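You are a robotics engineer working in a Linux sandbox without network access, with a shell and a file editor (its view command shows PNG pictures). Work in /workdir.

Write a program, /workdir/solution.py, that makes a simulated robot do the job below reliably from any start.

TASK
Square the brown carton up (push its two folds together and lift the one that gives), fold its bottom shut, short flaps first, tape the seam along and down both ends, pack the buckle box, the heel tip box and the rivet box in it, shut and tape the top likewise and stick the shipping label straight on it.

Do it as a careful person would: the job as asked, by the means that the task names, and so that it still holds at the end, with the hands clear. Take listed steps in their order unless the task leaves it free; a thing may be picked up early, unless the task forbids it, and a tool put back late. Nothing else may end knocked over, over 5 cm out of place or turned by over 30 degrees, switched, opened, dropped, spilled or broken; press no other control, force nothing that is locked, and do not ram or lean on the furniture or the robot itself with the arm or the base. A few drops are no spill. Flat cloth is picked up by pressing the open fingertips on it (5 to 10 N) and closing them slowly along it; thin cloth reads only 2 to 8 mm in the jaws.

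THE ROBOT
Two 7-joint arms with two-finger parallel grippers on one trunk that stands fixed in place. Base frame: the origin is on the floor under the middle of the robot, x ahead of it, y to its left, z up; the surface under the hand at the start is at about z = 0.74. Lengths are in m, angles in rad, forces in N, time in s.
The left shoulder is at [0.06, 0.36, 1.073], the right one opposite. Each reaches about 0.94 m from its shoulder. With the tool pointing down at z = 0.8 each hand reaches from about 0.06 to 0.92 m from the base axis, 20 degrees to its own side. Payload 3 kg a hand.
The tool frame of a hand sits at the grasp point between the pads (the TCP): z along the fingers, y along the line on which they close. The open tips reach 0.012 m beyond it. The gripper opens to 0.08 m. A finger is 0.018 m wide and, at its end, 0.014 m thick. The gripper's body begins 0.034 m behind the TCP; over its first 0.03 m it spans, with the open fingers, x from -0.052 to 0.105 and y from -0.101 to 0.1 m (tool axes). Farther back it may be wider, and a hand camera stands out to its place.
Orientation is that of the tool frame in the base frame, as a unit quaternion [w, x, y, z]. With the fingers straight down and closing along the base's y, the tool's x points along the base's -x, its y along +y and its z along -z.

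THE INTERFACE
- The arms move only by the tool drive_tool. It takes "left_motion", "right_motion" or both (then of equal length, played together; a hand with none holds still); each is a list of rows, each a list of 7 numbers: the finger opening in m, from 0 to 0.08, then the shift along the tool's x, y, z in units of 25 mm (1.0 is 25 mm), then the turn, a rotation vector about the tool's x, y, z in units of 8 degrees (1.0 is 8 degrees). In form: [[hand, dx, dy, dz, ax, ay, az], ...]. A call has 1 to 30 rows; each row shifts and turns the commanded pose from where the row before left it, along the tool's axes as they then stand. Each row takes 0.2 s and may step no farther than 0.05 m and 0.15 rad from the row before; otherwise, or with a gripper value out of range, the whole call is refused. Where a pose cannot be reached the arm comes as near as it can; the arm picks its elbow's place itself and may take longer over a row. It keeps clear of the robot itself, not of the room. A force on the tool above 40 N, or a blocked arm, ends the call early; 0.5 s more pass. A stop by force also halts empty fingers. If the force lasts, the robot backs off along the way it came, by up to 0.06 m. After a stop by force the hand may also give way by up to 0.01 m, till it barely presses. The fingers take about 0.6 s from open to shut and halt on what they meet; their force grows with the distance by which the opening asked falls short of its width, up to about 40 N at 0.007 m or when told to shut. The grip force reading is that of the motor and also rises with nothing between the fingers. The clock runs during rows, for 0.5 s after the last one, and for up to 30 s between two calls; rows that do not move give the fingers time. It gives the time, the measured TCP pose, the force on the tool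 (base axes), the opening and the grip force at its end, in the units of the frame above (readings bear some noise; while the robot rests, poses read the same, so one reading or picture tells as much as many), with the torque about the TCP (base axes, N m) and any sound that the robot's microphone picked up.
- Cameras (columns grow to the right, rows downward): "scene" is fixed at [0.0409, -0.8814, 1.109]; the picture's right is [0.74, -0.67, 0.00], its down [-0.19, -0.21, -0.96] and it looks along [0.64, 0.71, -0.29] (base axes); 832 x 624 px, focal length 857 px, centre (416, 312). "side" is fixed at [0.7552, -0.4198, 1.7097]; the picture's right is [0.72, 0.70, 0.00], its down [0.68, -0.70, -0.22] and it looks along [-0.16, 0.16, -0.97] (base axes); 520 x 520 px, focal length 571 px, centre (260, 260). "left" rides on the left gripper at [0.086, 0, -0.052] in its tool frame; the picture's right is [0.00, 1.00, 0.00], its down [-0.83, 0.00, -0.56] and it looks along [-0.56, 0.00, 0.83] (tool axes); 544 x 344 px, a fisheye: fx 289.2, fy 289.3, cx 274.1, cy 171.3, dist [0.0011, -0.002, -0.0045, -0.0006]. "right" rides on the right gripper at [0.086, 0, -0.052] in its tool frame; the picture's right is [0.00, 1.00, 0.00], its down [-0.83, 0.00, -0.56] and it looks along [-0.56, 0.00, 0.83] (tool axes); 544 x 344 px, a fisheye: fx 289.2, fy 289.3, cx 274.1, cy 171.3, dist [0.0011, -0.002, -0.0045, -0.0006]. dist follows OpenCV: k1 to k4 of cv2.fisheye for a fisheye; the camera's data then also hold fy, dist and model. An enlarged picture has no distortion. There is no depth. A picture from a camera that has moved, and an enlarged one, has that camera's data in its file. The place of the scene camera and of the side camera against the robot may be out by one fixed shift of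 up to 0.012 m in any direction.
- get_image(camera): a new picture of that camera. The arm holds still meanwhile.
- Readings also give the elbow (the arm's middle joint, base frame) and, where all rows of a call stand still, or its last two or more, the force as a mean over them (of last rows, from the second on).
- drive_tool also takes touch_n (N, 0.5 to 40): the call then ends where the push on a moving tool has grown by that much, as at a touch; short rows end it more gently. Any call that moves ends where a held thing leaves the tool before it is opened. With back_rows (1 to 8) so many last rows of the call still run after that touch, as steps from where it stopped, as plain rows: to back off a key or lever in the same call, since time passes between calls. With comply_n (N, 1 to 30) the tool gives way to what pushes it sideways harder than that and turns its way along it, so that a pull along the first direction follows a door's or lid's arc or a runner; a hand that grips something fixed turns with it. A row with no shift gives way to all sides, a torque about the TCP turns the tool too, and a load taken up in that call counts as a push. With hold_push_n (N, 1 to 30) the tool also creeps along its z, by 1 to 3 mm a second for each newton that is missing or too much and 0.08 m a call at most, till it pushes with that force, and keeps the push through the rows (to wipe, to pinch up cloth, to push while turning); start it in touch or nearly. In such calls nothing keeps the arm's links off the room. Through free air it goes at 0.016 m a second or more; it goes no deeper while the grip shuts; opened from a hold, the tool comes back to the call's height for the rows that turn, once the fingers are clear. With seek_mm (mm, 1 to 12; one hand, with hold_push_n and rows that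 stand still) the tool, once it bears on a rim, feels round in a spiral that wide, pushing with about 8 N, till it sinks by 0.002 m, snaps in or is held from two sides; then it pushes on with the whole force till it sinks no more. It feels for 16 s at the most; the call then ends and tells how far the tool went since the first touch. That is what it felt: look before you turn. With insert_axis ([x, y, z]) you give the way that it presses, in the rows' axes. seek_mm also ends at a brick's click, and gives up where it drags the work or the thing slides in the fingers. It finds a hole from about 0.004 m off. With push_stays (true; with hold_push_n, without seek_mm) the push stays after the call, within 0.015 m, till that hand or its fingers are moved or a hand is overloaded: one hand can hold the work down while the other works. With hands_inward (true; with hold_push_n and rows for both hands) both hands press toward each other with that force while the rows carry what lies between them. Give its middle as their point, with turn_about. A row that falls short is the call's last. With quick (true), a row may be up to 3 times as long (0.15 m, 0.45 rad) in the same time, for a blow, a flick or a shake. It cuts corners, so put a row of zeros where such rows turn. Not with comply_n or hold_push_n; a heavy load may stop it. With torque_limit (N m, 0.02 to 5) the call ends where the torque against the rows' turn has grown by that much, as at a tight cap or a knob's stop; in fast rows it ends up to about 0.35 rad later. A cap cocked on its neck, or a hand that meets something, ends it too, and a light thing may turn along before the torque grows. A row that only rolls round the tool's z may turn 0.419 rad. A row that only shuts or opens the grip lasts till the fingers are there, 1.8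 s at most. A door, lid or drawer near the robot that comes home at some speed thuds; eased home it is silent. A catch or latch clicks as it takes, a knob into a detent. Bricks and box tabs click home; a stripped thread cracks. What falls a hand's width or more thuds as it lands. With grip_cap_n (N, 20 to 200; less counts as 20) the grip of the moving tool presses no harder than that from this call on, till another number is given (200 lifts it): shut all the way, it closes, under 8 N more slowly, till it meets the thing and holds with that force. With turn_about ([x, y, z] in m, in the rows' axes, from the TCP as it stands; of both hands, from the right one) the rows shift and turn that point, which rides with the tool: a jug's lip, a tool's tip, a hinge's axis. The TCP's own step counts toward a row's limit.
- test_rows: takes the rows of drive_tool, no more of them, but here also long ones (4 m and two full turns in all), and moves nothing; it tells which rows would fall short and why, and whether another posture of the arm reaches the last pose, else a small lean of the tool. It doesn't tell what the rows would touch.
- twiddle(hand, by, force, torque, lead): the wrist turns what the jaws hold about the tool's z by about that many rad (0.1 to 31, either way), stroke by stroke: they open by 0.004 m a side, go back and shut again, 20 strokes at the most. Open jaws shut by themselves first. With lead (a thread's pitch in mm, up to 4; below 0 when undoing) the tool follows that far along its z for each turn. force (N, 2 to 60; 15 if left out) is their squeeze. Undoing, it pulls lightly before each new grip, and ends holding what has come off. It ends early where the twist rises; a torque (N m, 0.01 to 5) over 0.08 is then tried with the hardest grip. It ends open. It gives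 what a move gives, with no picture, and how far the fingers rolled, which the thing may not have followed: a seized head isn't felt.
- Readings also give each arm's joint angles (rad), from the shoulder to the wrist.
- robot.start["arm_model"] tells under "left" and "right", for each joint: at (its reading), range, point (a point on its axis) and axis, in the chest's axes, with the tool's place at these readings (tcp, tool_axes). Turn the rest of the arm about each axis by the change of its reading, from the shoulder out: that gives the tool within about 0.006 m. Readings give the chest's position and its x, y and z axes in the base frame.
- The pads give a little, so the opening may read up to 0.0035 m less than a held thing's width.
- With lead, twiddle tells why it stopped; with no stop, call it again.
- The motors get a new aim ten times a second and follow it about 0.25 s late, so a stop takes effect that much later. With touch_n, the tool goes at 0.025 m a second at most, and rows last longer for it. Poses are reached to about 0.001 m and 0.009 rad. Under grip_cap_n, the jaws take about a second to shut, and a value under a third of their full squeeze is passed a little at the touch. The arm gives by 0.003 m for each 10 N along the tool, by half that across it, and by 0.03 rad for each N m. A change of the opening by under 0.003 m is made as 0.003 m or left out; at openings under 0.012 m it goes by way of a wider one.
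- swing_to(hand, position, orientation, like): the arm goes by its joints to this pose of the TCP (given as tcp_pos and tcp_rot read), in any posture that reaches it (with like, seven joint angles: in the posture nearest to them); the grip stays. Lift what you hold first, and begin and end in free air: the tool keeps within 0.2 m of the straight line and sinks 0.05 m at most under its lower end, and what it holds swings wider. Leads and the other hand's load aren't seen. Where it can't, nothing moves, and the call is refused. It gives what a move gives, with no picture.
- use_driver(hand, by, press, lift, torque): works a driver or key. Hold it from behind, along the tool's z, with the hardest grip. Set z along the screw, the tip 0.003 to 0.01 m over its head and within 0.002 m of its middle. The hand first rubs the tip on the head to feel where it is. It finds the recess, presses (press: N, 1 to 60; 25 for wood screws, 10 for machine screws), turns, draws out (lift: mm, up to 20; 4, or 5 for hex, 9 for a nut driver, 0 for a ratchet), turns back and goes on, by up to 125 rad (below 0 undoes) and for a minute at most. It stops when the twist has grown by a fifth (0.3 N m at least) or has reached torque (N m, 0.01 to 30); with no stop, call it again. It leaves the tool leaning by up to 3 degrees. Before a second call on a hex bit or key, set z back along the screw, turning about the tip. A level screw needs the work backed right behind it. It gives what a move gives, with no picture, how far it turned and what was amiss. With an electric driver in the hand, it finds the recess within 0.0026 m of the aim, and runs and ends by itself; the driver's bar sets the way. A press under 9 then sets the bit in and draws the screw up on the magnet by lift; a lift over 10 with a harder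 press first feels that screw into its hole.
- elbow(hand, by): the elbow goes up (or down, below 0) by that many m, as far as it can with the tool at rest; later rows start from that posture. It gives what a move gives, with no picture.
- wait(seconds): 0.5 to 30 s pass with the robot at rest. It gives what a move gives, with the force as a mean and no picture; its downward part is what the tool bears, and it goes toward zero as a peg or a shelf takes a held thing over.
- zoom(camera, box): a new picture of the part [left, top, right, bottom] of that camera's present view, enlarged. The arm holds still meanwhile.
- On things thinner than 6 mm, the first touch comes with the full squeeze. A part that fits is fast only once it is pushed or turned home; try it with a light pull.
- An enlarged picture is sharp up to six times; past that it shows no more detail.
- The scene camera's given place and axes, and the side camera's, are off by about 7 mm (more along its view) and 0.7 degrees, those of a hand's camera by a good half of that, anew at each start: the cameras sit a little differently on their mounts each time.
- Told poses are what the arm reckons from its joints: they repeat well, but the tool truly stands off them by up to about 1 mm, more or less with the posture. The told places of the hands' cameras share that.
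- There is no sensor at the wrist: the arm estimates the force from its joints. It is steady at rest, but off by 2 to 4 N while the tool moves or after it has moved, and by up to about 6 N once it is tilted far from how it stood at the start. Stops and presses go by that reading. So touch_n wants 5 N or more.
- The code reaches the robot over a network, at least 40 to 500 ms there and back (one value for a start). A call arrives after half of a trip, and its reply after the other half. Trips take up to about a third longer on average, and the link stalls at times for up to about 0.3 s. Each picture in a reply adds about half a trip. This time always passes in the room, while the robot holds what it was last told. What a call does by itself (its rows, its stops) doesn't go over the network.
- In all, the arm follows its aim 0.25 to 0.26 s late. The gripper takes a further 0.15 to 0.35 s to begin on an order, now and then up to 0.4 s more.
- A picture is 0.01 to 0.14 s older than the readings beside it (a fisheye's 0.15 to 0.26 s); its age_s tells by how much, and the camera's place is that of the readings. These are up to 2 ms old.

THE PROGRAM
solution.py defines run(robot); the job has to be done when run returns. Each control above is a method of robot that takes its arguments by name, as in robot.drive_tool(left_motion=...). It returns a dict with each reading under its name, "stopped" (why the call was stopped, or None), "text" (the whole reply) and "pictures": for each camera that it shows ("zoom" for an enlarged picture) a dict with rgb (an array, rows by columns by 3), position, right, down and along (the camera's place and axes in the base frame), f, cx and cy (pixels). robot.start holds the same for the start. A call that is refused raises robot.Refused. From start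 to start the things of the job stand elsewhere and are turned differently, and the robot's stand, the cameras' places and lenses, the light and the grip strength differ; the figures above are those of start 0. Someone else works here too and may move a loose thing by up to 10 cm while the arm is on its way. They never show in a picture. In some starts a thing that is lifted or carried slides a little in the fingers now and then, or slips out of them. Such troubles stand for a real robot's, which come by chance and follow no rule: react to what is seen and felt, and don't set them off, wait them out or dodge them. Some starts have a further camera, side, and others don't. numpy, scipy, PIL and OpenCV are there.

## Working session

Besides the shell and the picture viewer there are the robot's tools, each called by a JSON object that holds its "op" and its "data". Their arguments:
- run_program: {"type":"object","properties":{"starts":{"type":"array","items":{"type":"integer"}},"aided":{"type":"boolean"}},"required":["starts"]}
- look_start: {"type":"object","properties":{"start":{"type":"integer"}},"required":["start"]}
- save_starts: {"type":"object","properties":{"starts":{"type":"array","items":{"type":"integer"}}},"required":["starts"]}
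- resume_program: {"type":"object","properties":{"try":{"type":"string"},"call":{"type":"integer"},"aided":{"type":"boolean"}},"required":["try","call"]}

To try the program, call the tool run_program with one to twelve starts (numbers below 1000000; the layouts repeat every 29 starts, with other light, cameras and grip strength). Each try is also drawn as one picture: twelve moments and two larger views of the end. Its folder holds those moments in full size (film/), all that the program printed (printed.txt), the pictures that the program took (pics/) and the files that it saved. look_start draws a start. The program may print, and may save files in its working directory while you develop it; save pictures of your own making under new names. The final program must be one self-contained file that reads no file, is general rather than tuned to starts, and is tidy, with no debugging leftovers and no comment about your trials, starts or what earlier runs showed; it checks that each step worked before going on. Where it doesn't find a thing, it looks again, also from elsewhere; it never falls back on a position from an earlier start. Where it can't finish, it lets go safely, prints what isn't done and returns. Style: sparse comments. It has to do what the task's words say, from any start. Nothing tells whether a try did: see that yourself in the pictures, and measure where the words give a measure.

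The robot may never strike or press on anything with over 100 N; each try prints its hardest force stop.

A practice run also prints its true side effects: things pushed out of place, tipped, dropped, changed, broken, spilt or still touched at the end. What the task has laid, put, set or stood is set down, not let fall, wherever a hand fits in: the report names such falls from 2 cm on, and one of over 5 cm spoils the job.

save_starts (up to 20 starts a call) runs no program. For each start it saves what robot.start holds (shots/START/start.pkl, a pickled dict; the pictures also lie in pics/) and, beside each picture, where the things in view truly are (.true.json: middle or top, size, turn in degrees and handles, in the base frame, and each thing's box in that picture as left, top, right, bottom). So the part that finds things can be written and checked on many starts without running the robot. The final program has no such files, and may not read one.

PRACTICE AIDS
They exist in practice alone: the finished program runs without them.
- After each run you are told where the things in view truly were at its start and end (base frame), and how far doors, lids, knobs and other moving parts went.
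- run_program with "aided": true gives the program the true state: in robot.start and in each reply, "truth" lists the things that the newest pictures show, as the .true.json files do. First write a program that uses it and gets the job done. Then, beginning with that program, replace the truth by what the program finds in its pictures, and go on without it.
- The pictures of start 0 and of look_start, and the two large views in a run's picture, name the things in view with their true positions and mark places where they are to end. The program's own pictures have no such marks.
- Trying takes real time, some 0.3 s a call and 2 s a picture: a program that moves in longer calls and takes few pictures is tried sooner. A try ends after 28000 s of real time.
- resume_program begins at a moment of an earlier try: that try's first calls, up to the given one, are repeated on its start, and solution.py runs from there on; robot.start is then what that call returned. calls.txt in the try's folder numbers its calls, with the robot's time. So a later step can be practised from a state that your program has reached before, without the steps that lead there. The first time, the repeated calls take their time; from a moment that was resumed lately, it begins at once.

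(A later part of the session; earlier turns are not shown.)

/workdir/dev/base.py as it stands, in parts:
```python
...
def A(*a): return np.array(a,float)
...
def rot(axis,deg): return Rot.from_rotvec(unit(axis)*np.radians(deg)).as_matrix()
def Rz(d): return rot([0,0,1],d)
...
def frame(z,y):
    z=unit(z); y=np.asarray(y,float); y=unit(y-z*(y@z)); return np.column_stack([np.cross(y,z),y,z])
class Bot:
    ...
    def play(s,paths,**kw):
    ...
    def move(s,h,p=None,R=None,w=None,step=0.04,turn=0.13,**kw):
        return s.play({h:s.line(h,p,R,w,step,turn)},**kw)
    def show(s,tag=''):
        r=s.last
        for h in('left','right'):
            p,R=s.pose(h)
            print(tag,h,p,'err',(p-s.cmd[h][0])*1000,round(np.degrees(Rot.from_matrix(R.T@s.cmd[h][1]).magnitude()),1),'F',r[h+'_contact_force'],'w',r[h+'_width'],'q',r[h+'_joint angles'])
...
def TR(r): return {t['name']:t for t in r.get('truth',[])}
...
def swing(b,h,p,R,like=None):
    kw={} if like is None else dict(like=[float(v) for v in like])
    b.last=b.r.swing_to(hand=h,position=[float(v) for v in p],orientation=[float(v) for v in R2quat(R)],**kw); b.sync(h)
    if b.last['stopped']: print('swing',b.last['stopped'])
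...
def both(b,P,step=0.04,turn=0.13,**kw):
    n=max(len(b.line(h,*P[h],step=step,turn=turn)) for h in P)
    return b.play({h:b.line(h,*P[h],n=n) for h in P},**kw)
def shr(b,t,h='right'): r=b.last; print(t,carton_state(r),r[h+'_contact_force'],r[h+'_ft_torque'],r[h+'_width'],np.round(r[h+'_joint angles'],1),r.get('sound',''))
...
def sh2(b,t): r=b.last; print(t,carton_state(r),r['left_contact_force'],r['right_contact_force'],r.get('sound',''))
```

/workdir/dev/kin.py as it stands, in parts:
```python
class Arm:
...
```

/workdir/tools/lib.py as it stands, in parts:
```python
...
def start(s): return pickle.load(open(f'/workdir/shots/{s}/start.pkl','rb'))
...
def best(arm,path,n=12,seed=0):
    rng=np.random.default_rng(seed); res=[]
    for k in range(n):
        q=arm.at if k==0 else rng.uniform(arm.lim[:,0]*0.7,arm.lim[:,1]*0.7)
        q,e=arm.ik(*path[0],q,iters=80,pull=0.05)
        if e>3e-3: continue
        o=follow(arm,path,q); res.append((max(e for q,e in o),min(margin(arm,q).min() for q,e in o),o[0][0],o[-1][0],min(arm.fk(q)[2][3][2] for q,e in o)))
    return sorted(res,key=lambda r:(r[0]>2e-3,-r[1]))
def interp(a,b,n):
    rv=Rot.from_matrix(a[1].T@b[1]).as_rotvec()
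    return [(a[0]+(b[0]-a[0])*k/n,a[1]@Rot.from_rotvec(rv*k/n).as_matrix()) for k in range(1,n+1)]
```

View /workdir/start0/pics/000_scene.png

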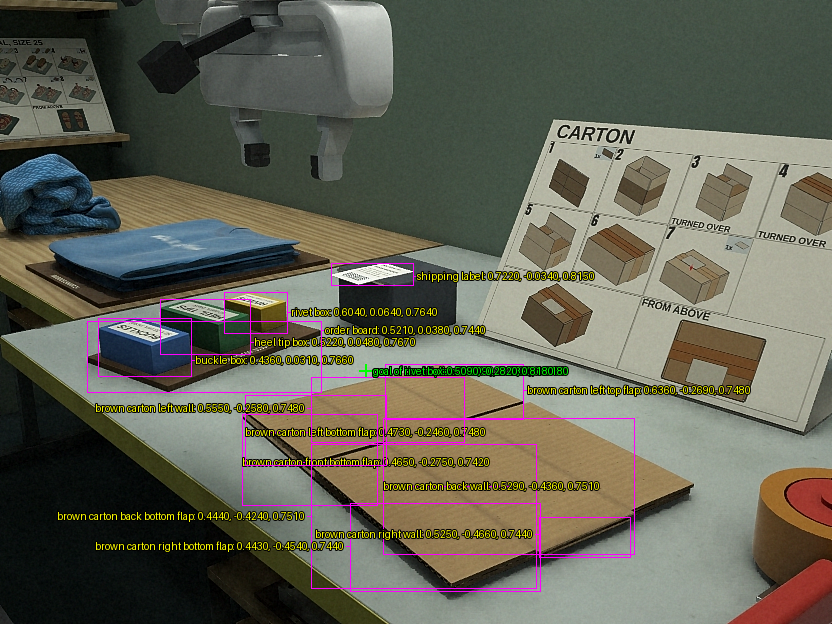

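```bash
cd /workdir; cat tools/lib.py tools/v.sh tools/mont.py; cat runs/026_start0/printed.txt | cut -c1-260; ls runs/026_start0/pics; tail -30 runs/024_start0/calls.txt
```

```text
import json,glob,sys,os
from PIL import Image
exec(open('/workdir/dev/base.py').read()); exec(open('/workdir/dev/cam.py').read())
sys.path.insert(0,'/workdir/tools')
from mont import mont
def loadpic(f):
    f=f.replace('.png','').replace('.json',''); c=json.load(open(f+'.json'))
    c={k:(np.array(v) if isinstance(v,list) else v) for k,v in c.items()}
    c['rgb']=np.array(Image.open(f+'.png').convert('RGB')); return c
def start(s): return pickle.load(open(f'/workdir/shots/{s}/start.pkl','rb'))
def truth(s):
    T={}
    for f in glob.glob(f'/workdir/shots/{s}/pics/*.true.json'):
        for t in json.load(open(f))['things']: T[t['name']]=t
    return T
def lastrun(k=-1): return sorted(glob.glob('/workdir/runs/*'),key=lambda f:int(os.path.basename(f).split('_')[0]))[k]
exec(open('/workdir/dev/kin.py').read())
def margin(arm,q): return np.minimum(q-arm.lim[:,0],arm.lim[:,1]-q)
def follow(arm,path,q,pull=0.02):
    out=[]
    for p,R in path:
        q,e=arm.ik(p,R,q,iters=12,pull=pull,margin=0.02); out.append((q,e))
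    return out
def best(arm,path,n=12,seed=0):
    rng=np.random.default_rng(seed); res=[]
    for k in range(n):
        q=arm.at if k==0 else rng.uniform(arm.lim[:,0]*0.7,arm.lim[:,1]*0.7)
        q,e=arm.ik(*path[0],q,iters=80,pull=0.05)
        if e>3e-3: continue
        o=follow(arm,path,q); res.append((max(e for q,e in o),min(margin(arm,q).min() for q,e in o),o[0][0],o[-1][0],min(arm.fk(q)[2][3][2] for q,e in o)))
    return sorted(res,key=lambda r:(r[0]>2e-3,-r[1]))
def interp(a,b,n):
    rv=Rot.from_matrix(a[1].T@b[1]).as_rotvec()
    return [(a[0]+(b[0]-a[0])*k/n,a[1]@Rot.from_rotvec(rv*k/n).as_matrix()) for k in range(1,n+1)]
#!/bin/bash
# v.sh cols width [run] : montage of all pictures the last run took itself
R=${3:-$(ls -d /workdir/runs/* | sort -V | tail -1)}
python3 /workdir/tools/mont.py /workdir/v/m.png $1 $2 $(ls $R/pics/*.png | grep -v /000_ | ${SEL:-cat})
import sys
from PIL import Image, ImageDraw
def mont(files,out,cols,w=None,labels=None):
    ims=[Image.open(f).convert('RGB') if isinstance(f,str) else Image.fromarray(f) for f in files]
    if w: ims=[i.resize((w,int(i.height*w/i.width)),Image.LANCZOS) for i in ims]
    W=max(i.width for i in ims);H=max(i.height for i in ims)
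    rows=(len(ims)+cols-1)//cols
    M=Image.new('RGB',(W*cols,H*rows))
    d=ImageDraw.Draw(M)
    for k,i in enumerate(ims):
        M.paste(i,((k%cols)*W,(k//cols)*H))
        t=labels[k] if labels else (files[k][-28:] if isinstance(files[k],str) else str(k))
        d.rectangle([(k%cols)*W,(k//cols)*H,(k%cols)*W+6*len(t)+4,(k//cols)*H+12],fill='black')
        d.text(((k%cols)*W+2,(k//cols)*H),t,fill='yellow')
    M.save(out)
if __name__=='__main__':
    mont(sys.argv[4:],sys.argv[1],int(sys.argv[2]),int(sys.argv[3]))
hold C[0.525, -0.327, 0.864] yaw-1.0 tilt90 rw87.6 | B: l94.2 r94.5 f1.3 b0.1 | T: l-0.0 r0.0 b1.1  [-0.4, 0.7, 1.5] [0.1, -1.0, -0.1] 
 left [ 0.5294 -0.2145  0.9179] err [0.4 0.5 0.9] 0.4 F [-0.4, 0.7, 1.5] w 0.0798 q [0.696, 0.789, 0.265, 1.311, -0.208, 1.068, -0.583]
 right [ 0.5302 -0.42    1.0599] err [0.  0.3 0. ] 0.0 F [0.1, -1.0, -0.1] w 0.0304 q [-0.127, -0.204, 0.0, 2.33, 0.003, 1.018, -0.129]
10 C[0.525, -0.325, 0.866] yaw0.0 tilt91 rw87.4 | B: l94.7 r95.1 f6.0 b0.1 | T: l-0.0 r0.0 b0.9  [-1.0, 2.9, 2.0] [-2.1, -2.9, 1.9] 
20 C[0.526, -0.321, 0.87] yaw0.0 tilt92 rw87.4 | B: l95.9 r96.4 f10.3 b0.1 | T: l-0.0 f0.8 b1.0  [-0.5, 4.0, 2.8] [-2.3, -3.4, 3.3] 
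30 C[0.526, -0.312, 0.876] yaw0.0 tilt95 rw87.4 | B: l98.9 r99.5 f9.6 b0.1 | T: l-0.0 f0.8 b2.6  [-0.5, 4.6, 2.9] [-2.2, -4.2, 2.3] 
45 C[0.526, -0.302, 0.882] yaw0.0 tilt97 rw87.4 | B: l102.2 r102.8 f8.7 b3.8 | T: r0.0 f0.8 b5.6  [-0.7, 5.6, 2.6] [-1.9, -5.3, 3.3] 
60 C[0.526, -0.289, 0.873] yaw0.0 tilt94 rw87.4 | B: l98.0 r98.8 f9.3 b9.1 | T: r0.0 f0.8 b8.8  [-0.1, 6.2, 3.1] [-2.6, -7.2, 2.7] 
75 C[0.526, -0.277, 0.864] yaw0.0 tilt90 rw87.5 | B: l94.1 r94.7 f8.4 b12.2 | T: r-0.0 f-1.1 b2.4  [-0.3, 9.9, 2.4] [-2.3, -8.5, 2.7] 
 left [ 0.5299 -0.2127  0.9179] err [0.9 2.3 0.9] 0.7 F [-0.3, 9.9, 2.4] w 0.0798 q [0.689, 0.782, 0.269, 1.326, -0.204, 1.056, -0.586]
 right [ 0.529  -0.2893  0.9413] err [ 0.     -3.6832  0.6349] 0.4 F [-2.3, -8.5, 2.7] w 0.0605 q [0.194, 0.136, -0.344, 2.375, 1.114, 1.199, -2.47]
let go C[0.525, -0.251, 0.861] yaw0.0 tilt76 rw87.5 | B: l87.3 r87.5 f4.8 b7.5 | T: l0.0 r-0.0 f-1.1 b1.4  [-0.2, 2.2, 0.2] [-2.1, -1.5, 0.6] 
174_side.json
174_side.png
178_scene.json
178_scene.png
185_scene.json
185_scene.png
188_scene.json
188_scene.png
189_side.json
189_side.png
192_scene.json
192_scene.png
90 162.1 s get_image
91 164.4 s drive_tool
92 166.5 s drive_tool
93 168.7 s drive_tool
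94 173.4 s drive_tool
95 194.2 s wait
96 196.9 s drive_tool
97 199.8 s drive_tool
98 200.1 s get_image
99 201.6 s drive_tool
100 204.9 s drive_tool
101 206.2 s drive_tool
102 207.6 s drive_tool
103 211.5 s drive_tool
104 215.9 s drive_tool
105 216.1 s get_image
106 216.5 s get_image
107 218.0 s drive_tool
108 222.3 s drive_tool
109 226.7 s drive_tool
110 237.4 s wait
111 241.8 s drive_tool
112 246.1 s drive_tool
113 276.9 s wait
114 281.2 s drive_tool
115 285.6 s drive_tool
116 286.9 s drive_tool
117 288.3 s drive_tool
118 293.6 s drive_tool
119 293.9 s get_image
```

```bash
cd /workdir; ls runs/022_start0 runs/021_start0 | head -30; cat runs/021_start0/printed.txt | cut -c1-220 | tail -12; sed -n 55,70p runs/021_start0/calls.txt; cat runs/022_start0/printed.txt | cut -c1-220 | head -12
```

```text
runs/021_start0:
calls.txt
film
film.png
pics
printed.txt
solution.py

runs/022_start0:
calls.txt
film
film.png
pics
printed.txt
solution.py
brown carton {'centre': [0.532, -0.345, 0.864], 'yaw': 0.0, 'tilt': 90}
brown carton inside {'yaw': 0.0}
brown carton back bottom flap {'centre': [0.542, -0.192, 0.95], 'axis': [1.0, 0.0, 0.0], 'pivot': [0.542, -0.192, 0.912], 'now': 0.1}
brown carton left bottom flap {'centre': [0.43, -0.269, 0.946], 'axis': [0.06, 1.0, 0.0], 'pivot': [0.43, -0.269, 0.908], 'now': 0.2}
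brown carton right bottom flap {'centre': [0.644, -0.268, 0.946], 'axis': [-0.06, -1.0, 0.0], 'pivot': [0.644, -0.268, 0.908], 'now': -0.0}
brown carton front bottom flap {'centre': [0.532, -0.345, 0.95], 'axis': [-1.0, 0.0, 0.0], 'pivot': [0.532, -0.345, 0.912], 'now': 0.2}
brown carton back wall {'centre': [0.542, -0.192, 0.864], 'axis': [0.0, 0.0, 1.0], 'pivot': [0.647, -0.193, 0.864], 'now': 93.7}
brown carton left wall {'centre': [0.43, -0.269, 0.864], 'axis': [0.0, 0.0, 1.0], 'pivot': [0.437, -0.194, 0.864], 'now': 86.3}
brown carton right wall {'centre': [0.644, -0.268, 0.864], 'axis': [0.0, 0.0, 1.0], 'pivot': [0.637, -0.343, 0.864], 'now': 86.3}
brown carton back top flap {'centre': [0.542, -0.192, 0.778], 'axis': [-1.0, 0.0, 0.0], 'pivot': [0.542, -0.192, 0.816], 'now': 0.0}
brown carton left top flap {'centre': [0.43, -0.269, 0.782], 'axis': [-0.06, -1.0, 0.0], 'pivot': [0.43, -0.269, 0.82], 'now': 0.0}
brown carton right top flap {'centre': [0.644, -0.268, 0.782], 'axis': [0.06, 1.0, 0.0], 'pivot': [0.644, -0.268, 0.82], 'now': 0.0}
55 102.7 s drive_tool
56 102.9 s get_image
57 104.8 s drive_tool
58 107.9 s drive_tool
59 111.1 s drive_tool
60 114.2 s drive_tool
61 114.4 s get_image
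62 116.9 s drive_tool
63 118.8 s drive_tool
64 120.2 s drive_tool
65 121.3 s drive_tool
66 121.6 s get_image
67 121.9 s get_image
set C[0.453, -0.245, 0.864] yaw-90.0 tilt90 rw86.2 | B: l0.2 r-0.0 f0.2 b-0.0 | T: l0.0 r0.0 b0.0  [0.5, 0.6, 0.8] [-0.38, -0.11, 0.25] 0.0035 [ 0.1  0.2  0.1  2.2 -0.   0.8  1.8] 
{'left': array([ 0.53 , -0.142,  0.908]), 'right': array([ 0.53 , -0.356,  0.908])}
 left [ 0.5309 -0.0815  1.0426] err [ 0.9     0.1152 -0.4   ] 0.5 F [1.3, -1.0, -1.1] w 0.0 q [0.424, 0.18, 0.262, 2.066, 1.037, 0.635, -0.112]
 right [ 0.5295 -0.416   1.0426] err [-0.5     0.3848 -0.4   ] 0.5 F [-2.9, 0.9, 1.1] w 0.0 q [-0.07, -0.023, -0.312, 2.231, 0.733, 1.356, -0.709]
near C[0.453, -0.244, 0.864] yaw-90.0 tilt90 rw85.9 | B: l0.2 r-0.0 f0.2 b0.1 | T: l0.0 r0.0 b0.0  [0.5, -0.6, -1.4] [-1.2, 0.3, 0.2]
0 C[0.453, -0.243, 0.864] yaw-90.0 tilt90 rw85.9 | B: l0.2 r0.0 f0.2 b0.1 | T: l0.0 r0.0 f0.1  [-0.5, 0.0, -0.8] [-1.7, -0.9, -0.5]
10 C[0.454, -0.247, 0.867] yaw-90.0 tilt90 rw88.3 | B: l9.0 r9.3 f0.2 b0.1 | T: l0.0 r0.0 f0.1  [-0.3, 2.9, -2.0] [-1.8, -3.7, 0.5]
20 C[0.454, -0.25, 0.869] yaw-90.0 tilt90 rw88.9 | B: l16.9 r21.2 f0.2 b0.1 | T: l0.0 r0.0 b0.0  [1.2, 4.1, -2.3] [-0.8, -5.9, 0.6]
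40 C[0.454, -0.253, 0.865] yaw-90.0 tilt90 rw89.3 | B: l35.7 r43.3 f0.2 b0.1 | T: l-0.0 r0.0 b0.0  [-0.5, 4.2, -1.1] [-1.1, -4.4, 0.0]
60 C[0.454, -0.252, 0.864] yaw-90.0 tilt90 rw89.4 | B: l53.0 r59.9 f0.2 b0.1 | T: l-0.0 r0.0 f0.3  [0.1, 7.5, 2.2] [-1.6, -6.6, 2.8]
40 C[0.453, -0.253, 0.864] yaw-89.0 tilt90 rw89.0 | B: l36.3 r43.2 f0.2 b0.1 | T: l-0.0 r0.0 b0.6  [0.3, -0.4, 0.0] [-1.2, 0.4, 2.5]
20 C[0.453, -0.253, 0.864] yaw-89.0 tilt90 rw88.8 | B: l25.3 r29.3 f0.2 b0.1 | T: l-0.0 r0.0 b0.6  [-0.7, -2.1, -1.4] [-1.9, 0.0, 0.6]
```

```bash
cd /workdir; n=$(wc -l < dev/base.py); for r in 022 024 021; do echo "== $r"; sed -n '/^def run/,$p' runs/${r}_start0/solution.py; done
```

```text
== 022
def run(robot):
    b=Bot(robot); b.w['right']=0.03
    p,R=b.cmd['right']; g=p-UP*0.079
    b.move('right',g,step=0.02); b.move('right',w=0.0); b.move('right',g+UP*0.015,step=0.005)
    c=A(0.537,-0.2685,g[2]+0.015); c2=A(0.53,-0.25,c[2]); Z=Rz(-90)
    b.move('right',c2+Z@(g+UP*0.015-c),Z@R,turn=0.1); b.move('right',b.cmd['right'][0]-UP*0.015,step=0.004); shr(b,'set')
    b.move('right',w=0.03); b.move('right',b.cmd['right'][0]+UP*0.08)
    T=TR(robot.get_image(camera='side'))
    H={'left':A(*T['brown carton left bottom flap']['pivot']),'right':A(*T['brown carton right bottom flap']['pivot'])}; print(H)
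    n=unit(H['left']-H['right']); N={'left':n,'right':-n}
    def pose(h,th,r=0.055,lean=45,off=0.0):
        t=np.radians(th); l=np.radians(lean); o=N[h]
        f=UP*np.cos(t)-o*np.sin(t); m=o*np.cos(t)+UP*np.sin(t)
        z=-UP*np.cos(l)-o*np.sin(l); R=frame(z,o)
        if R[0,0]>0: R=frame(z,-o)
        ext=0.012*(-z@m)+0.014*abs(R[:,1]@m)
        return H[h]+f*r+m*(0.002+ext+off),R,0.0
    def sh(t): r=b.last; print(t,carton_state(r),r['left_contact_force'],r['right_contact_force'])
    both(b,{h:(pose(h,0,off=0.04)[0]+UP*0.08,*pose(h,0)[1:]) for h in N}); b.show()
    both(b,{h:pose(h,0,off=0.015) for h in N}); sh('near')
    def arc(a0,a1):
        b.play({h:[pose(h,t) for t in np.linspace(a0,a1,int(abs(a1-a0)/3)+2)[1:]] for h in N}); sh(a1)
    arc(-10,0); arc(0,10); arc(10,20); arc(20,40); arc(40,60); robot.get_image(camera='scene')
    arc(60,40); arc(40,20); arc(20,60); arc(60,75); arc(75,88); robot.get_image(camera='scene'); robot.get_image(camera='side')
    arc(88,70); arc(70,50); arc(50,30); arc(30,88)
    b.last=robot.wait(seconds=20); sh('dwell'); arc(88,60); arc(60,30)
    robot.get_image(camera='scene')
== 024
def run(robot):
    b=Bot(robot); b.w['left']=b.w['right']=0.0
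    def sh(t): r=b.last; print(t,carton_state(r),r['left_contact_force'],r['right_contact_force'],r.get('sound',''))
    n=Rz(1.3)@A(0,1,0); c=A(0.5315,-0.25,0.908); N={'left':n,'right':-n}; H={h:c+N[h]*0.107 for h in N}
    side=np.cross(UP,n)
    def pose(h,th,off=0.0):
        r=np.interp(th,[60,100],[0.055,0.04]); lean=np.interp(th,[100,150],[45,30])
        t=np.radians(th); l=np.radians(lean); o=N[h]
        f=UP*np.cos(t)-o*np.sin(t); m=o*np.cos(t)+UP*np.sin(t)
        z=-UP*np.cos(l)-o*np.sin(l); R=frame(z,o)
        if R[0,0]>0: R=frame(z,-o)
        y=R[:,1]*np.sign(R[:,1]@o)
        ext=max(-(z*0.012+y*0.014)@m,-(z*0.012-y*0.014)@m,-(-z*0.022+y*0.026)@m)
        return H[h]+f*r+m*(0.002+ext+off)+side*0.025,R,0.0
    both(b,{h:pose(h,40) for h in N},step=0.01); sh('near')
    def arc(a0,a1):
        b.play({h:[pose(h,t) for t in np.linspace(a0,a1,int(abs(a1-a0)/4)+2)[1:]] for h in N}); sh(a1)
        if max(np.linalg.norm(b.last[h+'_contact_force']) for h in N)>22: raise SystemExit
    arc(40,90); arc(90,100); arc(100,110); arc(110,50); arc(50,120);  robot.get_image(camera='scene'); robot.get_image(camera='side')
    arc(120,130); arc(130,60); arc(60,130)
    b.last=robot.wait(seconds=10); sh('dwell'); arc(130,60); arc(60,130)
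    b.last=robot.wait(seconds=30); sh('dwell'); arc(130,60); arc(60,130); arc(130,140); arc(140,150); arc(150,60)
    robot.get_image(camera='scene')
== 021
def run(robot):
    b=Bot(robot)
    C=A(0.552,-0.25,0.818)
    def clamp(C,yaw,half,z):
        lx=Rz(yaw)[:,0]
        return {h:(*wall_pose(A(*(C+n*half)[:2],z),n,10),0.06) for h,n in(('left',-lx),('right',lx))}
    both(b,clamp(C,-98,0.125,0.93)); both(b,clamp(C,-98,0.125,0.875)); both(b,clamp(C,-98,0.1095,0.875),step=0.004); shr(b,'clamp')
    path={'left':[],'right':[]}
    for y in np.linspace(-98,-35,15)[1:]:
        for h,p in clamp(C,y,0.1095,0.875).items(): path[h].append(p)
    b.play(path); shr(b,'turned'); b.show()
    both(b,clamp(C,-35,0.125,0.875)); both(b,clamp(C,-35,0.14,0.96))
    b.move('left',A(0.5,0.1,1.05))
    c=TR(robot.get_image(camera='side'))['brown carton']; print(c)
    lx=Rz(c['yaw'])[:,0]; ly=Rz(c['yaw'])[:,1]; C=A(*c['centre'][:2],0.818)-lx*0.003
    R0=frame(ly,UP); p0=-ly*0.100+UP*0.077
    b.move('right',A(0.55,-0.4,1.05),w=0.04)
    swing(b,'right',C+p0-ly*0.045+UP*0.1,R0,[0.4,0.5,-0.8,2.6,1.8,1.9,-1.3]); b.show()
    b.move('right',C+p0-ly*0.045,R0,step=0.02); b.show()
    b.move('right',C+p0,R0,step=0.01); shr(b,'open')
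    b.move('right',w=0.0,grip_cap_n=25); b.move('right'); shr(b,'shut')
    robot.get_image(camera='scene')
    b.move('right',C+p0+UP*0.02,step=0.005); shr(b,'lift')
    for ts in([10,20,30],[40,50,60],[70,80,90]):
        path=[]
        for t in np.arange(ts[0]-7.5,ts[-1]+0.1,2.5):
            Q=rot(-lx,t); cc=C+UP*(0.02+0.078*(np.cos(np.radians(t))-1)+0.123*np.sin(np.radians(t)))
            path.append((cc+Q@p0,Q@R0,0.0))
        b.play({'right':path}); shr(b,t)
    robot.get_image(camera='scene')
    p,R=b.cmd['right']
    Z=Rz(-c['yaw']); c2=A(0.53,-0.27,cc[2]); b.move('right',c2+Z@(p-cc),Z@R,turn=0.08); shr(b,'yaw')
    b.move('right',b.cmd['right'][0]-UP*0.021,step=0.004); shr(b,'down')
    b.move('right',w=0.03); shr(b,'open'); b.move('right',b.cmd['right'][0]+UP*0.08); shr(b,'up')
    robot.get_image(camera='scene'); dump(robot.get_image(camera='side'))
```

```bash
cd /workdir; cat >> dev/base.py <<'EOF'
def box_frame(r):
    c=TR(r)['brown carton']; e=Rz(c['yaw'])[:,0]; n=np.cross(UP,e); return A(*c['centre'][:2],0)+n*0.077,e,n
def toward(R,d):
    """same grip with the camera on the side d"""
    return R if R[:,0]@d>0 else R@Rz(180)
def short_pose(c,o,side,th,off=0.0):
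    r=np.interp(th,[60,100],[0.055,0.04]); l=np.radians(np.interp(th,[100,150],[45,30])); t=np.radians(th)
    f=UP*np.cos(t)-o*np.sin(t); m=o*np.cos(t)+UP*np.sin(t)
    z=-UP*np.cos(l)-o*np.sin(l); R=toward(frame(z,o),side); y=R[:,1]*np.sign(R[:,1]@o)
    ext=max(-(z*0.012+y*0.014)@m,-(z*0.012-y*0.014)@m,-(-z*0.022+y*0.026)@m)
    return c+UP*0.908+o*0.107+f*r+m*(0.002+ext+off)+side*0.025,R,0.0
EOF
cat > dev/e1.py <<'EOF'
def run(robot):
    b=Bot(robot); b.w['right']=0.03
    def sh(t): sh2(b,t)
    p,R=b.cmd['right']; g=p-UP*0.079
    b.move('right',g,step=0.02); b.move('right',w=0.0); b.move('right',g+UP*0.015,step=0.005)
    c=A(0.537,-0.2685,g[2]+0.015); c2=A(0.53,-0.22,c[2]); Z=Rz(-45)
    b.move('right',c2+Z@(g+UP*0.015-c),Z@R,turn=0.1); b.move('right',b.cmd['right'][0]-UP*0.015,step=0.004); shr(b,'set')
    b.move('right',w=0.03); b.move('right',b.cmd['right'][0]+UP*0.1)
    c,e,n=box_frame(robot.get_image(camera='side')); print(c,e)
    N={'left':-e,'right':e}
    def pose(h,t,off=0): return short_pose(c,N[h],-n,t,off)
    both(b,{h:(pose(h,0,0.04)[0]+UP*0.08,*pose(h,0)[1:]) for h in N}); b.show()
    both(b,{h:pose(h,0,0.015) for h in N}); sh('near')
    def arc(a0,a1):
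        b.play({h:[pose(h,t) for t in np.linspace(a0,a1,int(abs(a1-a0)/4)+2)[1:]] for h in N}); sh(a1)
    arc(-10,60); arc(60,115); b.show(); b.last=robot.wait(seconds=8); arc(115,50)
    both(b,{h:(b.cmd[h][0]+UP*0.08+N[h]*0.1,b.cmd[h][1],0.03) for h in N}); sh('free')
    c,e,n=box_frame(robot.get_image(camera='side')); print(c,e)
    R=toward(frame(-UP,e),-n); P=c-n*0.035+UP*(0.908+0.012-0.001)
    H=c+n*0.077+UP*0.912; RL=toward(frame(e,n),UP); g=UP*0.055-e*0.097
    swing(b,'left',H+g-e*0.06+UP*0.03,RL); b.show()
    b.move('right',P+UP*0.13,R,0.08); b.move('right',P+UP*0.045); b.move('right',P,step=0.005); sh('hold')
    c,e,n=box_frame(robot.get_image(camera='side')); print(c,e)
    H=c+n*0.077+UP*0.912; RL=toward(frame(e,n),UP); g=UP*0.055-e*0.097
    b.move('left',H+g-e*0.04,RL,0.03); b.move('left',H+g,step=0.01); b.move('left',w=0.0,grip_cap_n=40); b.move('left'); shr(b,'pinch','left')
    robot.get_image(camera='scene')
    for a0,a1 in((0,10),(10,20),(20,40),(40,55),(55,65)):
        b.play({'left':[(H+rot(e,t)@g,rot(e,t)@RL,0.0) for t in np.linspace(a0,a1,int((a1-a0)/3)+2)[1:]]}); sh(a1); print('    ',b.last['left_ft_torque'],b.last['left_width'])
    robot.get_image(camera='scene'); b.show()
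    b.move('right',P+UP*0.04-n*0.01,step=0.005); sh('let go'); b.move('right',P+UP*0.13-n*0.01); sh('up')
    robot.get_image(camera='scene'); robot.get_image(camera='side')
EOF
cat dev/base.py dev/cam.py dev/e1.py > solution.py
```

```text
(no output)
```

{"op": "resume_program", "data": {"try": "021_start0", "call": 67, "aided": true}}

```text
start 0: the program crashed; ended at 163 s after 17 calls; force stops 0; side effects: none; picture: runs/027_start0/film.png
truly, at the start (base frame, m): brown carton middle [0.55, -0.288, 0.742], turned -98.0 degrees; buckle box middle [0.436, 0.031, 0.766], turned 101.0 degrees; brown carton inside top [0.509, -0.282, 0.818], turned -98.0 degrees; heel tip box middle [0.522, 0.048, 0.767], turned 101.0 degrees; rivet box middle [0.604, 0.064, 0.764], turned 101.0 degrees; shipping label middle [0.722, -0.034, 0.815], turned -91.0 degrees; brown carton front bottom flap middle [0.465, -0.275, 0.742], turned to 0.0 degrees (shut 90.0, open 0.0); brown carton left bottom flap middle [0.473, -0.246, 0.748], turned to 0.0 degrees (shut 90.0, open 0.0); brown carton back bottom flap middle [0.444, -0.424, 0.751], turned to 0.0 degrees (shut 90.0, open 0.0); brown carton right bottom flap middle [0.443, -0.454, 0.744], turned to -0.0 degrees (shut 90.0, open 0.0); brown carton left wall middle [0.555, -0.258, 0.748], turned to 2.0 degrees (shut 90.0, open 0.0); brown carton back wall middle [0.529, -0.436, 0.751], turned to 178.0 degrees (shut 90.0, open 0.0); brown carton right wall middle [0.525, -0.466, 0.744], turned to 2.0 degrees (shut 90.0, open 0.0); order board middle [0.521, 0.038, 0.744], turned 11.0 degrees; brown carton left top flap middle [0.636, -0.269, 0.748], turned to 0.0 degrees (shut 90.0, open 0.0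); brown carton front top flap middle [0.636, -0.3, 0.742], turned to 0.0 degrees (shut 90.0, open 0.0)
truly, at the end (base frame, m): brown carton middle [0.47, -0.269, 0.864], turned -45.0 degrees; buckle box middle [0.436, 0.031, 0.766], turned 101.0 degrees; brown carton inside top [0.524, -0.215, 0.906], turned -45.0 degrees; heel tip box middle [0.522, 0.048, 0.767], turned 101.0 degrees; rivet box middle [0.604, 0.064, 0.764], turned 101.0 degrees; shipping label middle [0.722, -0.034, 0.815], turned -91.0 degrees; brown carton left bottom flap middle [0.474, -0.164, 0.924], turned to 66.2 degrees (shut 90.0, open 0.0); brown carton right bottom flap middle [0.575, -0.266, 0.923], turned to 67.2 degrees (shut 90.0, open 0.0); brown carton left wall middle [0.449, -0.139, 0.864], turned to 89.9 degrees (shut 90.0, open 0.0); brown carton right wall middle [0.6, -0.291, 0.864], turned to 89.9 degrees (shut 90.0, open 0.0); brown carton front bottom flap middle [0.47, -0.269, 0.95], turned to 0.2 degrees (shut 90.0, open 0.0); brown carton back bottom flap middle [0.579, -0.161, 0.95], turned to 0.0 degrees (shut 90.0, open 0.0); brown carton left top flap middle [0.449, -0.139, 0.782], turned to 0.0 degrees (shut 90.0, open 0.0); brown carton right top flap middle [0.6, -0.291, 0.782], turned to -0.0 degrees (shut 90.0, open 0.0); brown carton back wall middle [0.579, -0.161, 0.864], turned to 90.1 degrees (shut 90.0, open 0.0); brown carton front top flap middle [0.47, -0.269, 0.778], turned to 0.2 degrees (shut 90.0, open 0.0)
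truly, parts that move: brown carton front bottom flap turns from 90 (shut) to 0 (open) degrees: 0 at the start, 0 to 0.2 on the way, 0.2 at the end; brown carton left bottom flap turns from 90 (shut) to 0 (open) degrees: 0 at the start, 0 to 111.6 on the way, 66.2 at the end; brown carton back bottom flap turns from 90 (shut) to 0 (open) degrees: 0 at the start, -1.9 to 0.1 on the way, 0 at the end; brown carton right bottom flap turns from 90 (shut) to 0 (open) degrees: -0 at the start, -0 to 113.2 on the way, 67.2 at the end; brown carton left wall turns from 90 (shut) to 0 (open) degrees: 2 at the start, 2 to 90.2 on the way, 89.9 at the end; brown carton back wall turns from 90 (shut) to 0 (open) degrees: 178 at the start, 89.8 to 178 on the way, 90.1 at the end; brown carton right wall turns from 90 (shut) to 0 (open) degrees: 2 at the start, 2 to 90.2 on the way, 89.9 at the end; brown carton left top flap turns from 90 (shut) to 0 (open) degrees: 0 at the start, 0 to 0 on the way, 0 at the end
set C[0.472, -0.27, 0.864] yaw-45.0 tilt90 rw86.2 | B: l0.2 r-0.0 f0.2 b-0.0 | T: l0.0 r0.0 b0.0  [0.2, -0.3, -0.9] [-0.17, 0.03, 0.08] 0.0035 [ 0.1  0.2  0.2  2.2 -0.1  0.8  1.2] 
[ 0.5264 -0.2146  0.    ] [ 0.7071 -0.7071  0.    ]
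 left [ 0.3906 -0.1137  1.0429] err [ 0.1894  0.1715 -0.1   ] 0.3 F [0.3, 0.6, 0.1] w 0.0 q [-0.494, -0.187, 1.464, 2.525, -0.021, -0.131, 1.845]
 right [ 0.6263 -0.351   1.0419] err [-0.8285 -0.4106 -1.1   ] 0.2 F [-0.6, 1.3, 2.3] w 0.0 q [-0.239, 0.483, 0.106, 1.496, 0.414, 1.805, -0.955]
near C[0.472, -0.269, 0.864] yaw-45.0 tilt90 rw86.1 | B: l0.2 r-0.0 f0.2 b0.0 | T: l0.0 r0.0 f0.1  [0.9, -0.5, -0.2] [-1.2, 0.4, 2.1] 
60 C[0.47, -0.27, 0.864] yaw-45.0 tilt90 rw90.2 | B: l59.0 r56.2 f0.2 b0.0 | T: l0.0 r-0.0 f0.1  [-3.7, 3.1, -0.2] [3.3, -4.4, 3.4] 
115 C[0.47, -0.269, 0.864] yaw-45.0 tilt90 rw90.0 | B: l111.6 r113.2 f0.2 b0.0 | T: l0.0 r-0.0 f0.2  [-0.9, 0.0, 2.7] [0.4, -0.1, 5.6] 
 left [ 0.4645 -0.1876  0.9109] err [-0.1352  0.4961  1.9362] 0.3 F [-0.9, 0.0, 2.7] w 0.0 q [-1.873, -0.531, 2.766, 2.135, -0.206, -0.197, 2.007]
 right [ 0.5536 -0.2767  0.9105] err [ 0.6961 -0.3352  1.5362] 0.5 F [0.4, -0.1, 5.6] w 0.0 q [-0.143, 0.372, 0.148, 2.016, 0.447, 1.312, -1.023]
50 C[0.47, -0.269, 0.864] yaw-45.0 tilt90 rw89.9 | B: l66.2 r67.2 f0.2 b0.0 | T: l0.0 r-0.0 f0.2  [0.7, -0.6, -1.3] [-0.8, 1.0, 1.0] 
free C[0.47, -0.269, 0.864] yaw-45.0 tilt90 rw89.9 | B: l66.2 r67.2 f0.2 b0.0 | T: l0.0 r-0.0 f0.2  [0.5, 0.5, -0.6] [-0.7, 0.8, 2.2] 
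[ 0.5244 -0.2146  0.    ] [ 0.7071 -0.7071  0.    ]
Traceback (most recent call last):
  File "solution.py", line 171, in run
    swing(b,'left',H+g-e*0.06+UP*0.03,RL); b.show()
    ~~~~~^^^^^^^^^^^^^^^^^^^^^^^^^^^^^^^^
  File "solution.py", line 101, in swing
    b.last=b.r.swing_to(hand=h,position=[float(v) for v in p],orientation=[float(v) for v in R2quat(R)],**kw); b.sync(h)
           ~~~~~~~~~~~~^^^^^^^^^^^^^^^^^^^^^^^^^^^^^^^^^^^^^^^^^^^^^^^^^^^^^^^^^^^^^^^^^^^^^^^^^^^^^^^^^^^^^^
Refused: it found no way there; nothing moved
```

```bash
cd /workdir; cat > tools/k1.py <<'EOF'
exec(open('/workdir/tools/lib.py').read())
S=start(0); arms={h:Arm(S['arm_model'][h]) for h in('left','right')}
for cx,cy in((0.53,-0.22),(0.6,-0.2),(0.48,-0.3)):
  for yaw in(0,-45,-60,-90,-120):
    e=Rz(yaw)[:,0]; n=np.cross(UP,e); c=A(cx,cy,0)
    for h,s in(('left',1),('right',-1)):
      for fl in(1,-1):
        for cam in(1,):
          H=c+n*fl*0.077+UP*0.912; RL=toward(frame(e*s,n),UP*cam); g=UP*0.055-e*s*0.097
          path=[(H+rot(e*fl,t)@g,rot(e*fl,t)@RL) for t in np.linspace(0,65,6)]
          r=best(arms[h],path,n=6)
          if r: print(cx,cy,yaw,h,'flap',fl,'err %.3f marg %.2f'%r[0][:2],np.round(r[0][2],1),'elb %.2f'%r[0][4])
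          else: print(cx,cy,yaw,h,fl,'none')
EOF
time python3 tools/k1.py
```

```text
0.53 -0.22 0 left flap 1 err 0.000 marg 0.84 [ 0.7  0.5  0.6  2.1 -2.   1.6 -0.6] elb 1.28
0.53 -0.22 0 left flap -1 err 0.000 marg 0.88 [ 1.   0.8  0.4  1.6 -2.   1.5 -0.8] elb 1.23
0.53 -0.22 0 right 1 none
0.53 -0.22 0 right -1 none
0.53 -0.22 -45 left 1 none
0.53 -0.22 -45 left flap -1 err 0.019 marg 0.02 [ 1.1  0.4  0.   2.2 -2.8  1.1 -0.2] elb 1.33
0.53 -0.22 -45 right flap 1 err 0.000 marg 0.62 [-0.1  1.1  0.1  1.   1.   2.3  0.9] elb 1.14
0.53 -0.22 -45 right flap -1 err 0.000 marg 0.46 [-0.2  0.8 -0.1  1.5  0.7  2.3  0.5] elb 1.19
0.53 -0.22 -60 left flap 1 err 0.000 marg 0.10 [0.2 0.4 0.5 2.2 2.6 1.  0.1] elb 1.32
0.53 -0.22 -60 left -1 none
0.53 -0.22 -60 right flap 1 err 0.000 marg 0.84 [-0.2  0.9 -0.   1.4  1.1  2.1  0.8] elb 1.21
0.53 -0.22 -60 right flap -1 err 0.000 marg 0.49 [-0.2  0.6 -0.2  1.9  0.9  2.1  0.4] elb 1.25
0.53 -0.22 -90 left flap 1 err 0.000 marg 0.98 [0.1 0.7 0.5 1.8 1.8 1.  0.6] elb 1.27
0.53 -0.22 -90 left flap -1 err 0.000 marg 0.59 [0.3 0.4 0.4 2.2 2.1 1.1 0.4] elb 1.30
0.53 -0.22 -90 right flap 1 err 0.000 marg 0.92 [-0.2  0.5 -0.2  2.   1.4  1.8  0.6] elb 1.30
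0.53 -0.22 -90 right flap -1 err 0.000 marg 0.57 [-0.1  0.3 -0.3  2.5  1.2  1.8  0.4] elb 1.33
0.53 -0.22 -120 left flap 1 err 0.000 marg 0.55 [0.3 1.2 0.3 0.9 1.3 1.5 1.1] elb 1.12
0.53 -0.22 -120 left flap -1 err 0.000 marg 0.18 [0.2 0.7 0.3 1.8 1.4 1.5 0.7] elb 1.22
0.53 -0.22 -120 right flap 1 err 0.000 marg 0.42 [-1.3  0.4  0.9  2.5  1.6  1.3  0.4] elb 1.35
0.53 -0.22 -120 right flap -1 err 0.000 marg 0.09 [ 0.1 -0.1 -0.4  2.9  1.8  1.5  0.3] elb 1.37
0.6 -0.2 0 left flap 1 err 0.000 marg 0.74 [ 0.6  0.5  0.5  2.1 -2.1  1.5 -0.6] elb 1.27
0.6 -0.2 0 left flap -1 err 0.000 marg 0.81 [ 1.   0.8  0.3  1.5 -2.   1.4 -0.8] elb 1.23
0.6 -0.2 0 right 1 none
0.6 -0.2 0 right -1 none
0.6 -0.2 -45 left 1 none
0.6 -0.2 -45 left -1 none
0.6 -0.2 -45 right 1 none
0.6 -0.2 -45 right flap -1 err 0.000 marg 0.16 [-0.2  1.  -0.   1.1  0.9  2.4  0.7] elb 1.11
0.6 -0.2 -60 left flap 1 err 0.000 marg 0.25 [0.1 0.5 0.5 2.  2.5 0.9 0.1] elb 1.30
0.6 -0.2 -60 left -1 none
0.6 -0.2 -60 right flap 1 err 0.000 marg 0.55 [-0.2  1.2  0.1  0.9  1.1  2.1  1. ] elb 1.12
0.6 -0.2 -60 right flap -1 err 0.000 marg 0.32 [-0.2  0.7 -0.1  1.6  1.   2.2  0.6] elb 1.20
0.6 -0.2 -90 left flap 1 err 0.000 marg 0.89 [0.1 0.8 0.4 1.6 1.6 1.1 0.7] elb 1.23
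0.6 -0.2 -90 left flap -1 err 0.000 marg 0.47 [0.2 0.5 0.4 2.1 1.9 1.1 0.5] elb 1.27
0.6 -0.2 -90 right flap 1 err 0.000 marg 1.05 [-0.2  0.7 -0.1  1.7  1.4  1.8  0.7] elb 1.27
0.6 -0.2 -90 right flap -1 err 0.000 marg 0.46 [-0.1  0.4 -0.2  2.3  1.3  1.8  0.5] elb 1.30
0.6 -0.2 -120 left 1 none
0.6 -0.2 -120 left flap -1 err 0.000 marg 0.06 [0.2 0.8 0.3 1.6 1.3 1.5 0.8] elb 1.17
0.6 -0.2 -120 right flap 1 err 0.000 marg 0.61 [-1.2  0.6  1.   2.3  1.5  1.1  0.4] elb 1.31
0.6 -0.2 -120 right flap -1 err 0.000 marg 0.28 [-1.2  0.1  1.1  2.8  1.9  1.4  0.3] elb 1.34
0.48 -0.3 0 left flap 1 err 0.000 marg 0.92 [ 0.9  0.7  0.5  1.9 -1.9  1.7 -0.7] elb 1.24
0.48 -0.3 0 left flap -1 err 0.000 marg 0.69 [ 1.2  1.   0.3  1.2 -1.9  1.6 -1. ] elb 1.17
0.48 -0.3 0 right 1 none
0.48 -0.3 0 right -1 none
0.48 -0.3 -45 left 1 none
0.48 -0.3 -45 left flap -1 err 0.000 marg 0.07 [ 0.9  0.5  0.3  2.1 -2.7  1.1 -0.4] elb 1.30
0.48 -0.3 -45 right flap 1 err 0.000 marg 0.78 [-0.2  0.9 -0.   1.2  0.9  2.3  0.7] elb 1.19
0.48 -0.3 -45 right flap -1 err 0.000 marg 0.68 [-0.2  0.7 -0.2  1.6  0.6  2.3  0.3] elb 1.21
0.48 -0.3 -60 left 1 none
0.48 -0.3 -60 left -1 none
0.48 -0.3 -60 right flap 1 err 0.000 marg 0.93 [-0.2  0.8 -0.1  1.5  1.   2.2  0.6] elb 1.23
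0.48 -0.3 -60 right flap -1 err 0.000 marg 0.65 [-0.2  0.6 -0.3  1.9  0.7  2.2  0.3] elb 1.25
0.48 -0.3 -90 left flap 1 err 0.000 marg 0.84 [0.2 0.7 0.6 1.7 1.9 0.9 0.5] elb 1.26
0.48 -0.3 -90 left flap -1 err 0.000 marg 0.61 [0.3 0.5 0.5 2.2 2.3 1.  0.3] elb 1.28
0.48 -0.3 -90 right flap 1 err 0.000 marg 0.89 [-0.2  0.5 -0.3  2.   1.2  2.   0.5] elb 1.31
0.48 -0.3 -90 right flap -1 err 0.000 marg 0.60 [-0.2  0.3 -0.5  2.4  1.   1.9  0.3] elb 1.32
0.48 -0.3 -120 left flap 1 err 0.000 marg 0.55 [0.4 1.2 0.4 0.9 1.3 1.4 1.1] elb 1.12
0.48 -0.3 -120 left flap -1 err 0.000 marg 0.19 [0.3 0.7 0.4 1.8 1.5 1.3 0.7] elb 1.22
0.48 -0.3 -120 right flap 1 err 0.000 marg 0.41 [-0.2  0.2 -0.5  2.5  1.5  1.7  0.4] elb 1.36
0.48 -0.3 -120 right flap -1 err 0.000 marg 0.08 [-1.4 -0.1  0.7  3.   1.4  1.7  0.3] elb 1.37
real	0m6.194s
user	0m6.362s
sys	0m0.028s
```

```bash
cd /workdir; cat > tools/k1.py <<'EOF'
exec(open('/workdir/tools/lib.py').read())
S=start(0); arms={h:Arm(S['arm_model'][h]) for h in('left','right')}
for cx,cy in((0.47,-0.25),(0.53,-0.25),(0.6,-0.2),(0.6,-0.35)):
  for yaw in(0,-15):
    e=Rz(yaw)[:,0]; n=np.cross(UP,e); c=A(cx,cy,0)
    for h,s in(('left',-1),('right',1)):
      for cam in(1,-1):
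          path=[short_pose(c,e*s,n*cam,t)[:2] for t in np.linspace(-10,115,6)]
          r=best(arms[h],path,n=6)
          if r: print(cx,cy,yaw,h,'cam',cam,'err %.3f marg %.2f'%r[0][:2],np.round(r[0][2],1),np.round(r[0][3],1),'elb %.2f'%r[0][4])
          else: print(cx,cy,yaw,h,cam,'none')
EOF
time python3 tools/k1.py
```

```text
0.47 -0.25 0 left cam 1 err 0.000 marg 1.10 [ 0.9  0.4  0.4  1.9 -1.2  1.   0.5] [ 0.9  0.5  0.3  1.8 -1.2  0.8  0.4] elb 1.30
0.47 -0.25 0 left cam -1 err 0.000 marg 0.82 [ 1.2  0.5  0.1  1.8 -1.1  1.  -2.7] [ 1.1  0.6  0.1  1.6 -1.   0.8 -2.8] elb 1.28
0.47 -0.25 0 right cam 1 err 0.000 marg 0.38 [ 0.3  0.7 -0.1  1.4  0.2  1.9  1.7] [ 0.4  0.5 -0.2  1.8  0.2  1.5  1.7] elb 1.27
0.47 -0.25 0 right cam -1 err 0.000 marg 1.07 [ 0.2  0.7 -0.1  1.4  0.1  1.9 -1.5] [ 0.2  0.4 -0.1  1.9  0.1  1.5 -1.5] elb 1.27
0.47 -0.25 -15 left cam 1 err 0.000 marg 0.90 [ 0.5  0.3  0.8  2.1 -1.5  0.8  0.4] [ 0.5  0.6  0.7  1.9 -1.5  0.8  0.3] elb 1.30
0.47 -0.25 -15 left cam -1 err 0.000 marg 0.73 [ 1.2  0.4 -0.   2.  -1.2  0.7 -2.8] [ 1.1  0.6 -0.   1.8 -1.1  0.6 -2.9] elb 1.30
0.47 -0.25 -15 right cam 1 err 0.000 marg 0.28 [ 0.3  0.6 -0.2  1.4  0.4  1.8  1.8] [ 0.5  0.5 -0.4  1.9  0.4  1.5  1.8] elb 1.28
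0.47 -0.25 -15 right cam -1 err 0.000 marg 1.07 [ 0.1  0.6 -0.1  1.5  0.2  1.8 -1.4] [ 0.2  0.4 -0.1  2.   0.2  1.5 -1.4] elb 1.29
0.53 -0.25 0 left cam 1 err 0.000 marg 1.12 [ 0.9  0.4  0.3  1.9 -1.2  0.9  0.4] [ 0.8  0.6  0.3  1.7 -1.2  0.8  0.3] elb 1.29
0.53 -0.25 0 left cam -1 err 0.000 marg 0.71 [ 1.2  0.6 -0.   1.7 -1.   0.9 -2.8] [ 1.1  0.7  0.   1.5 -1.   0.8 -2.9] elb 1.26
0.53 -0.25 0 right cam 1 err 0.000 marg 0.37 [ 0.2  1.  -0.2  0.8  0.2  2.1  1.7] [ 0.4  0.7 -0.3  1.6  0.3  1.7  1.6] elb 1.18
0.53 -0.25 0 right cam -1 err 0.000 marg 0.79 [ 0.1  0.9 -0.   0.9  0.1  2.1 -1.5] [ 0.1  0.6 -0.   1.6  0.1  1.6 -1.5] elb 1.19
0.53 -0.25 -15 left cam 1 err 0.000 marg 0.98 [ 0.4  0.4  0.7  2.1 -1.5  0.8  0.4] [ 0.4  0.6  0.6  1.8 -1.5  0.7  0.2] elb 1.29
0.53 -0.25 -15 left cam -1 err 0.000 marg 0.68 [ 0.1  0.9  1.3  1.9 -1.9  1.3 -2.8] [ 0.2  1.   1.1  1.7 -1.8  1.1 -3. ] elb 1.20
0.53 -0.25 -15 right cam 1 err 0.000 marg 0.26 [ 0.2  0.9 -0.3  1.   0.4  2.   1.8] [ 0.5  0.7 -0.5  1.6  0.5  1.7  1.7] elb 1.20
0.53 -0.25 -15 right cam -1 err 0.000 marg 0.92 [-0.   0.8  0.1  1.1  0.2  1.9 -1.3] [-0.   0.6  0.1  1.7  0.2  1.6 -1.3] elb 1.23
0.6 -0.2 0 left cam 1 err 0.000 marg 1.10 [ 0.8  0.4  0.2  1.9 -1.2  0.8  0.4] [ 0.7  0.6  0.2  1.8 -1.2  0.7  0.3] elb 1.29
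0.6 -0.2 0 left cam -1 err 0.000 marg 0.65 [ 0.2  1.   1.3  1.8 -1.8  1.4 -2.8] [ 0.2  1.1  1.1  1.6 -1.8  1.2 -2.9] elb 1.19
0.6 -0.2 0 right 1 none
0.6 -0.2 0 right -1 none
0.6 -0.2 -15 left cam 1 err 0.000 marg 0.96 [ 0.3  0.4  0.6  2.1 -1.6  0.6  0.3] [ 0.3  0.6  0.6  1.8 -1.5  0.6  0.2] elb 1.29
0.6 -0.2 -15 left cam -1 err 0.000 marg 0.60 [-0.1  0.9  1.3  2.  -1.9  1.2 -2.9] [ 0.1  1.   1.1  1.7 -1.8  1.  -3. ] elb 1.21
0.6 -0.2 -15 right 1 none
0.6 -0.2 -15 right -1 none
0.6 -0.35 0 left cam 1 err 0.000 marg 0.71 [ 1.   0.8  0.2  1.3 -1.1  1.   0.2] [ 0.9  1.   0.2  1.  -1.   0.9  0. ] elb 1.17
0.6 -0.35 0 left cam -1 err 0.007 marg 0.28 [ 1.2  1.   0.1  1.  -0.9  1.1 -3.1] [ 1.1  1.4 -0.1  0.5 -0.6  1.1 -3.4] elb 1.06
0.6 -0.35 0 right 1 none
0.6 -0.35 0 right -1 none
0.6 -0.35 -15 left cam 1 err 0.000 marg 0.82 [ 0.9  0.6  0.2  1.6 -1.2  0.7  0.1] [ 0.8  0.9  0.2  1.3 -1.1  0.7 -0.1] elb 1.20
0.6 -0.35 -15 left cam -1 err 0.000 marg 0.37 [ 0.5  1.1  1.1  1.4 -1.8  1.2 -3.1] [ 0.6  1.3  0.9  1.  -1.7  1.1 -3.3] elb 1.13
0.6 -0.35 -15 right 1 none
0.6 -0.35 -15 right -1 none
real	0m3.927s
user	0m4.016s
sys	0m0.060s
```

```bash
cd /workdir
cat > dev/e1.py <<'EOF'
def run(robot):
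    b=Bot(robot)
    def sh(t): sh2(b,t)
    c,e,n=box_frame(robot.get_image(camera='side')); print(c,e); b.show()
    R=toward(frame(-UP,e),-n); P=c-n*0.035+UP*(0.908+0.012-0.001)
    H=c+n*0.077+UP*0.912; RL=toward(frame(e,n),UP); g=UP*0.055-e*0.097
    swing(b,'left',H+g-e*0.06+UP*0.03,RL,[0.7,0.5,0.6,2.1,-2,1.6,-0.6]); b.show()
    b.move('right',P+UP*0.13,R,0.08); b.move('right',P+UP*0.045); b.move('right',P,step=0.005); sh('hold')
    c,e,n=box_frame(robot.get_image(camera='side')); print(c,e)
    H=c+n*0.077+UP*0.912; RL=toward(frame(e,n),UP); g=UP*0.055-e*0.097
    b.move('left',H+g-e*0.04,RL,0.03); b.move('left',H+g,step=0.01); b.move('left',w=0.0,grip_cap_n=40); b.move('left'); shr(b,'pinch','left')
    robot.get_image(camera='scene')
    for a0,a1 in((0,10),(10,20),(20,40),(40,55),(55,65)):
        b.play({'left':[(H+rot(e,t)@g,rot(e,t)@RL,0.0) for t in np.linspace(a0,a1,int((a1-a0)/3)+2)[1:]]}); sh(a1); print('    ',b.last['left_ft_torque'],b.last['left_width'])
    robot.get_image(camera='scene'); b.show()
    b.move('right',P+UP*0.04-n*0.01,step=0.005); sh('let go'); b.move('right',P+UP*0.13-n*0.01); sh('up')
    robot.get_image(camera='scene'); robot.get_image(camera='side')
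EOF
cat dev/base.py dev/cam.py dev/e1.py > solution.py
```

```text
(no output)
```

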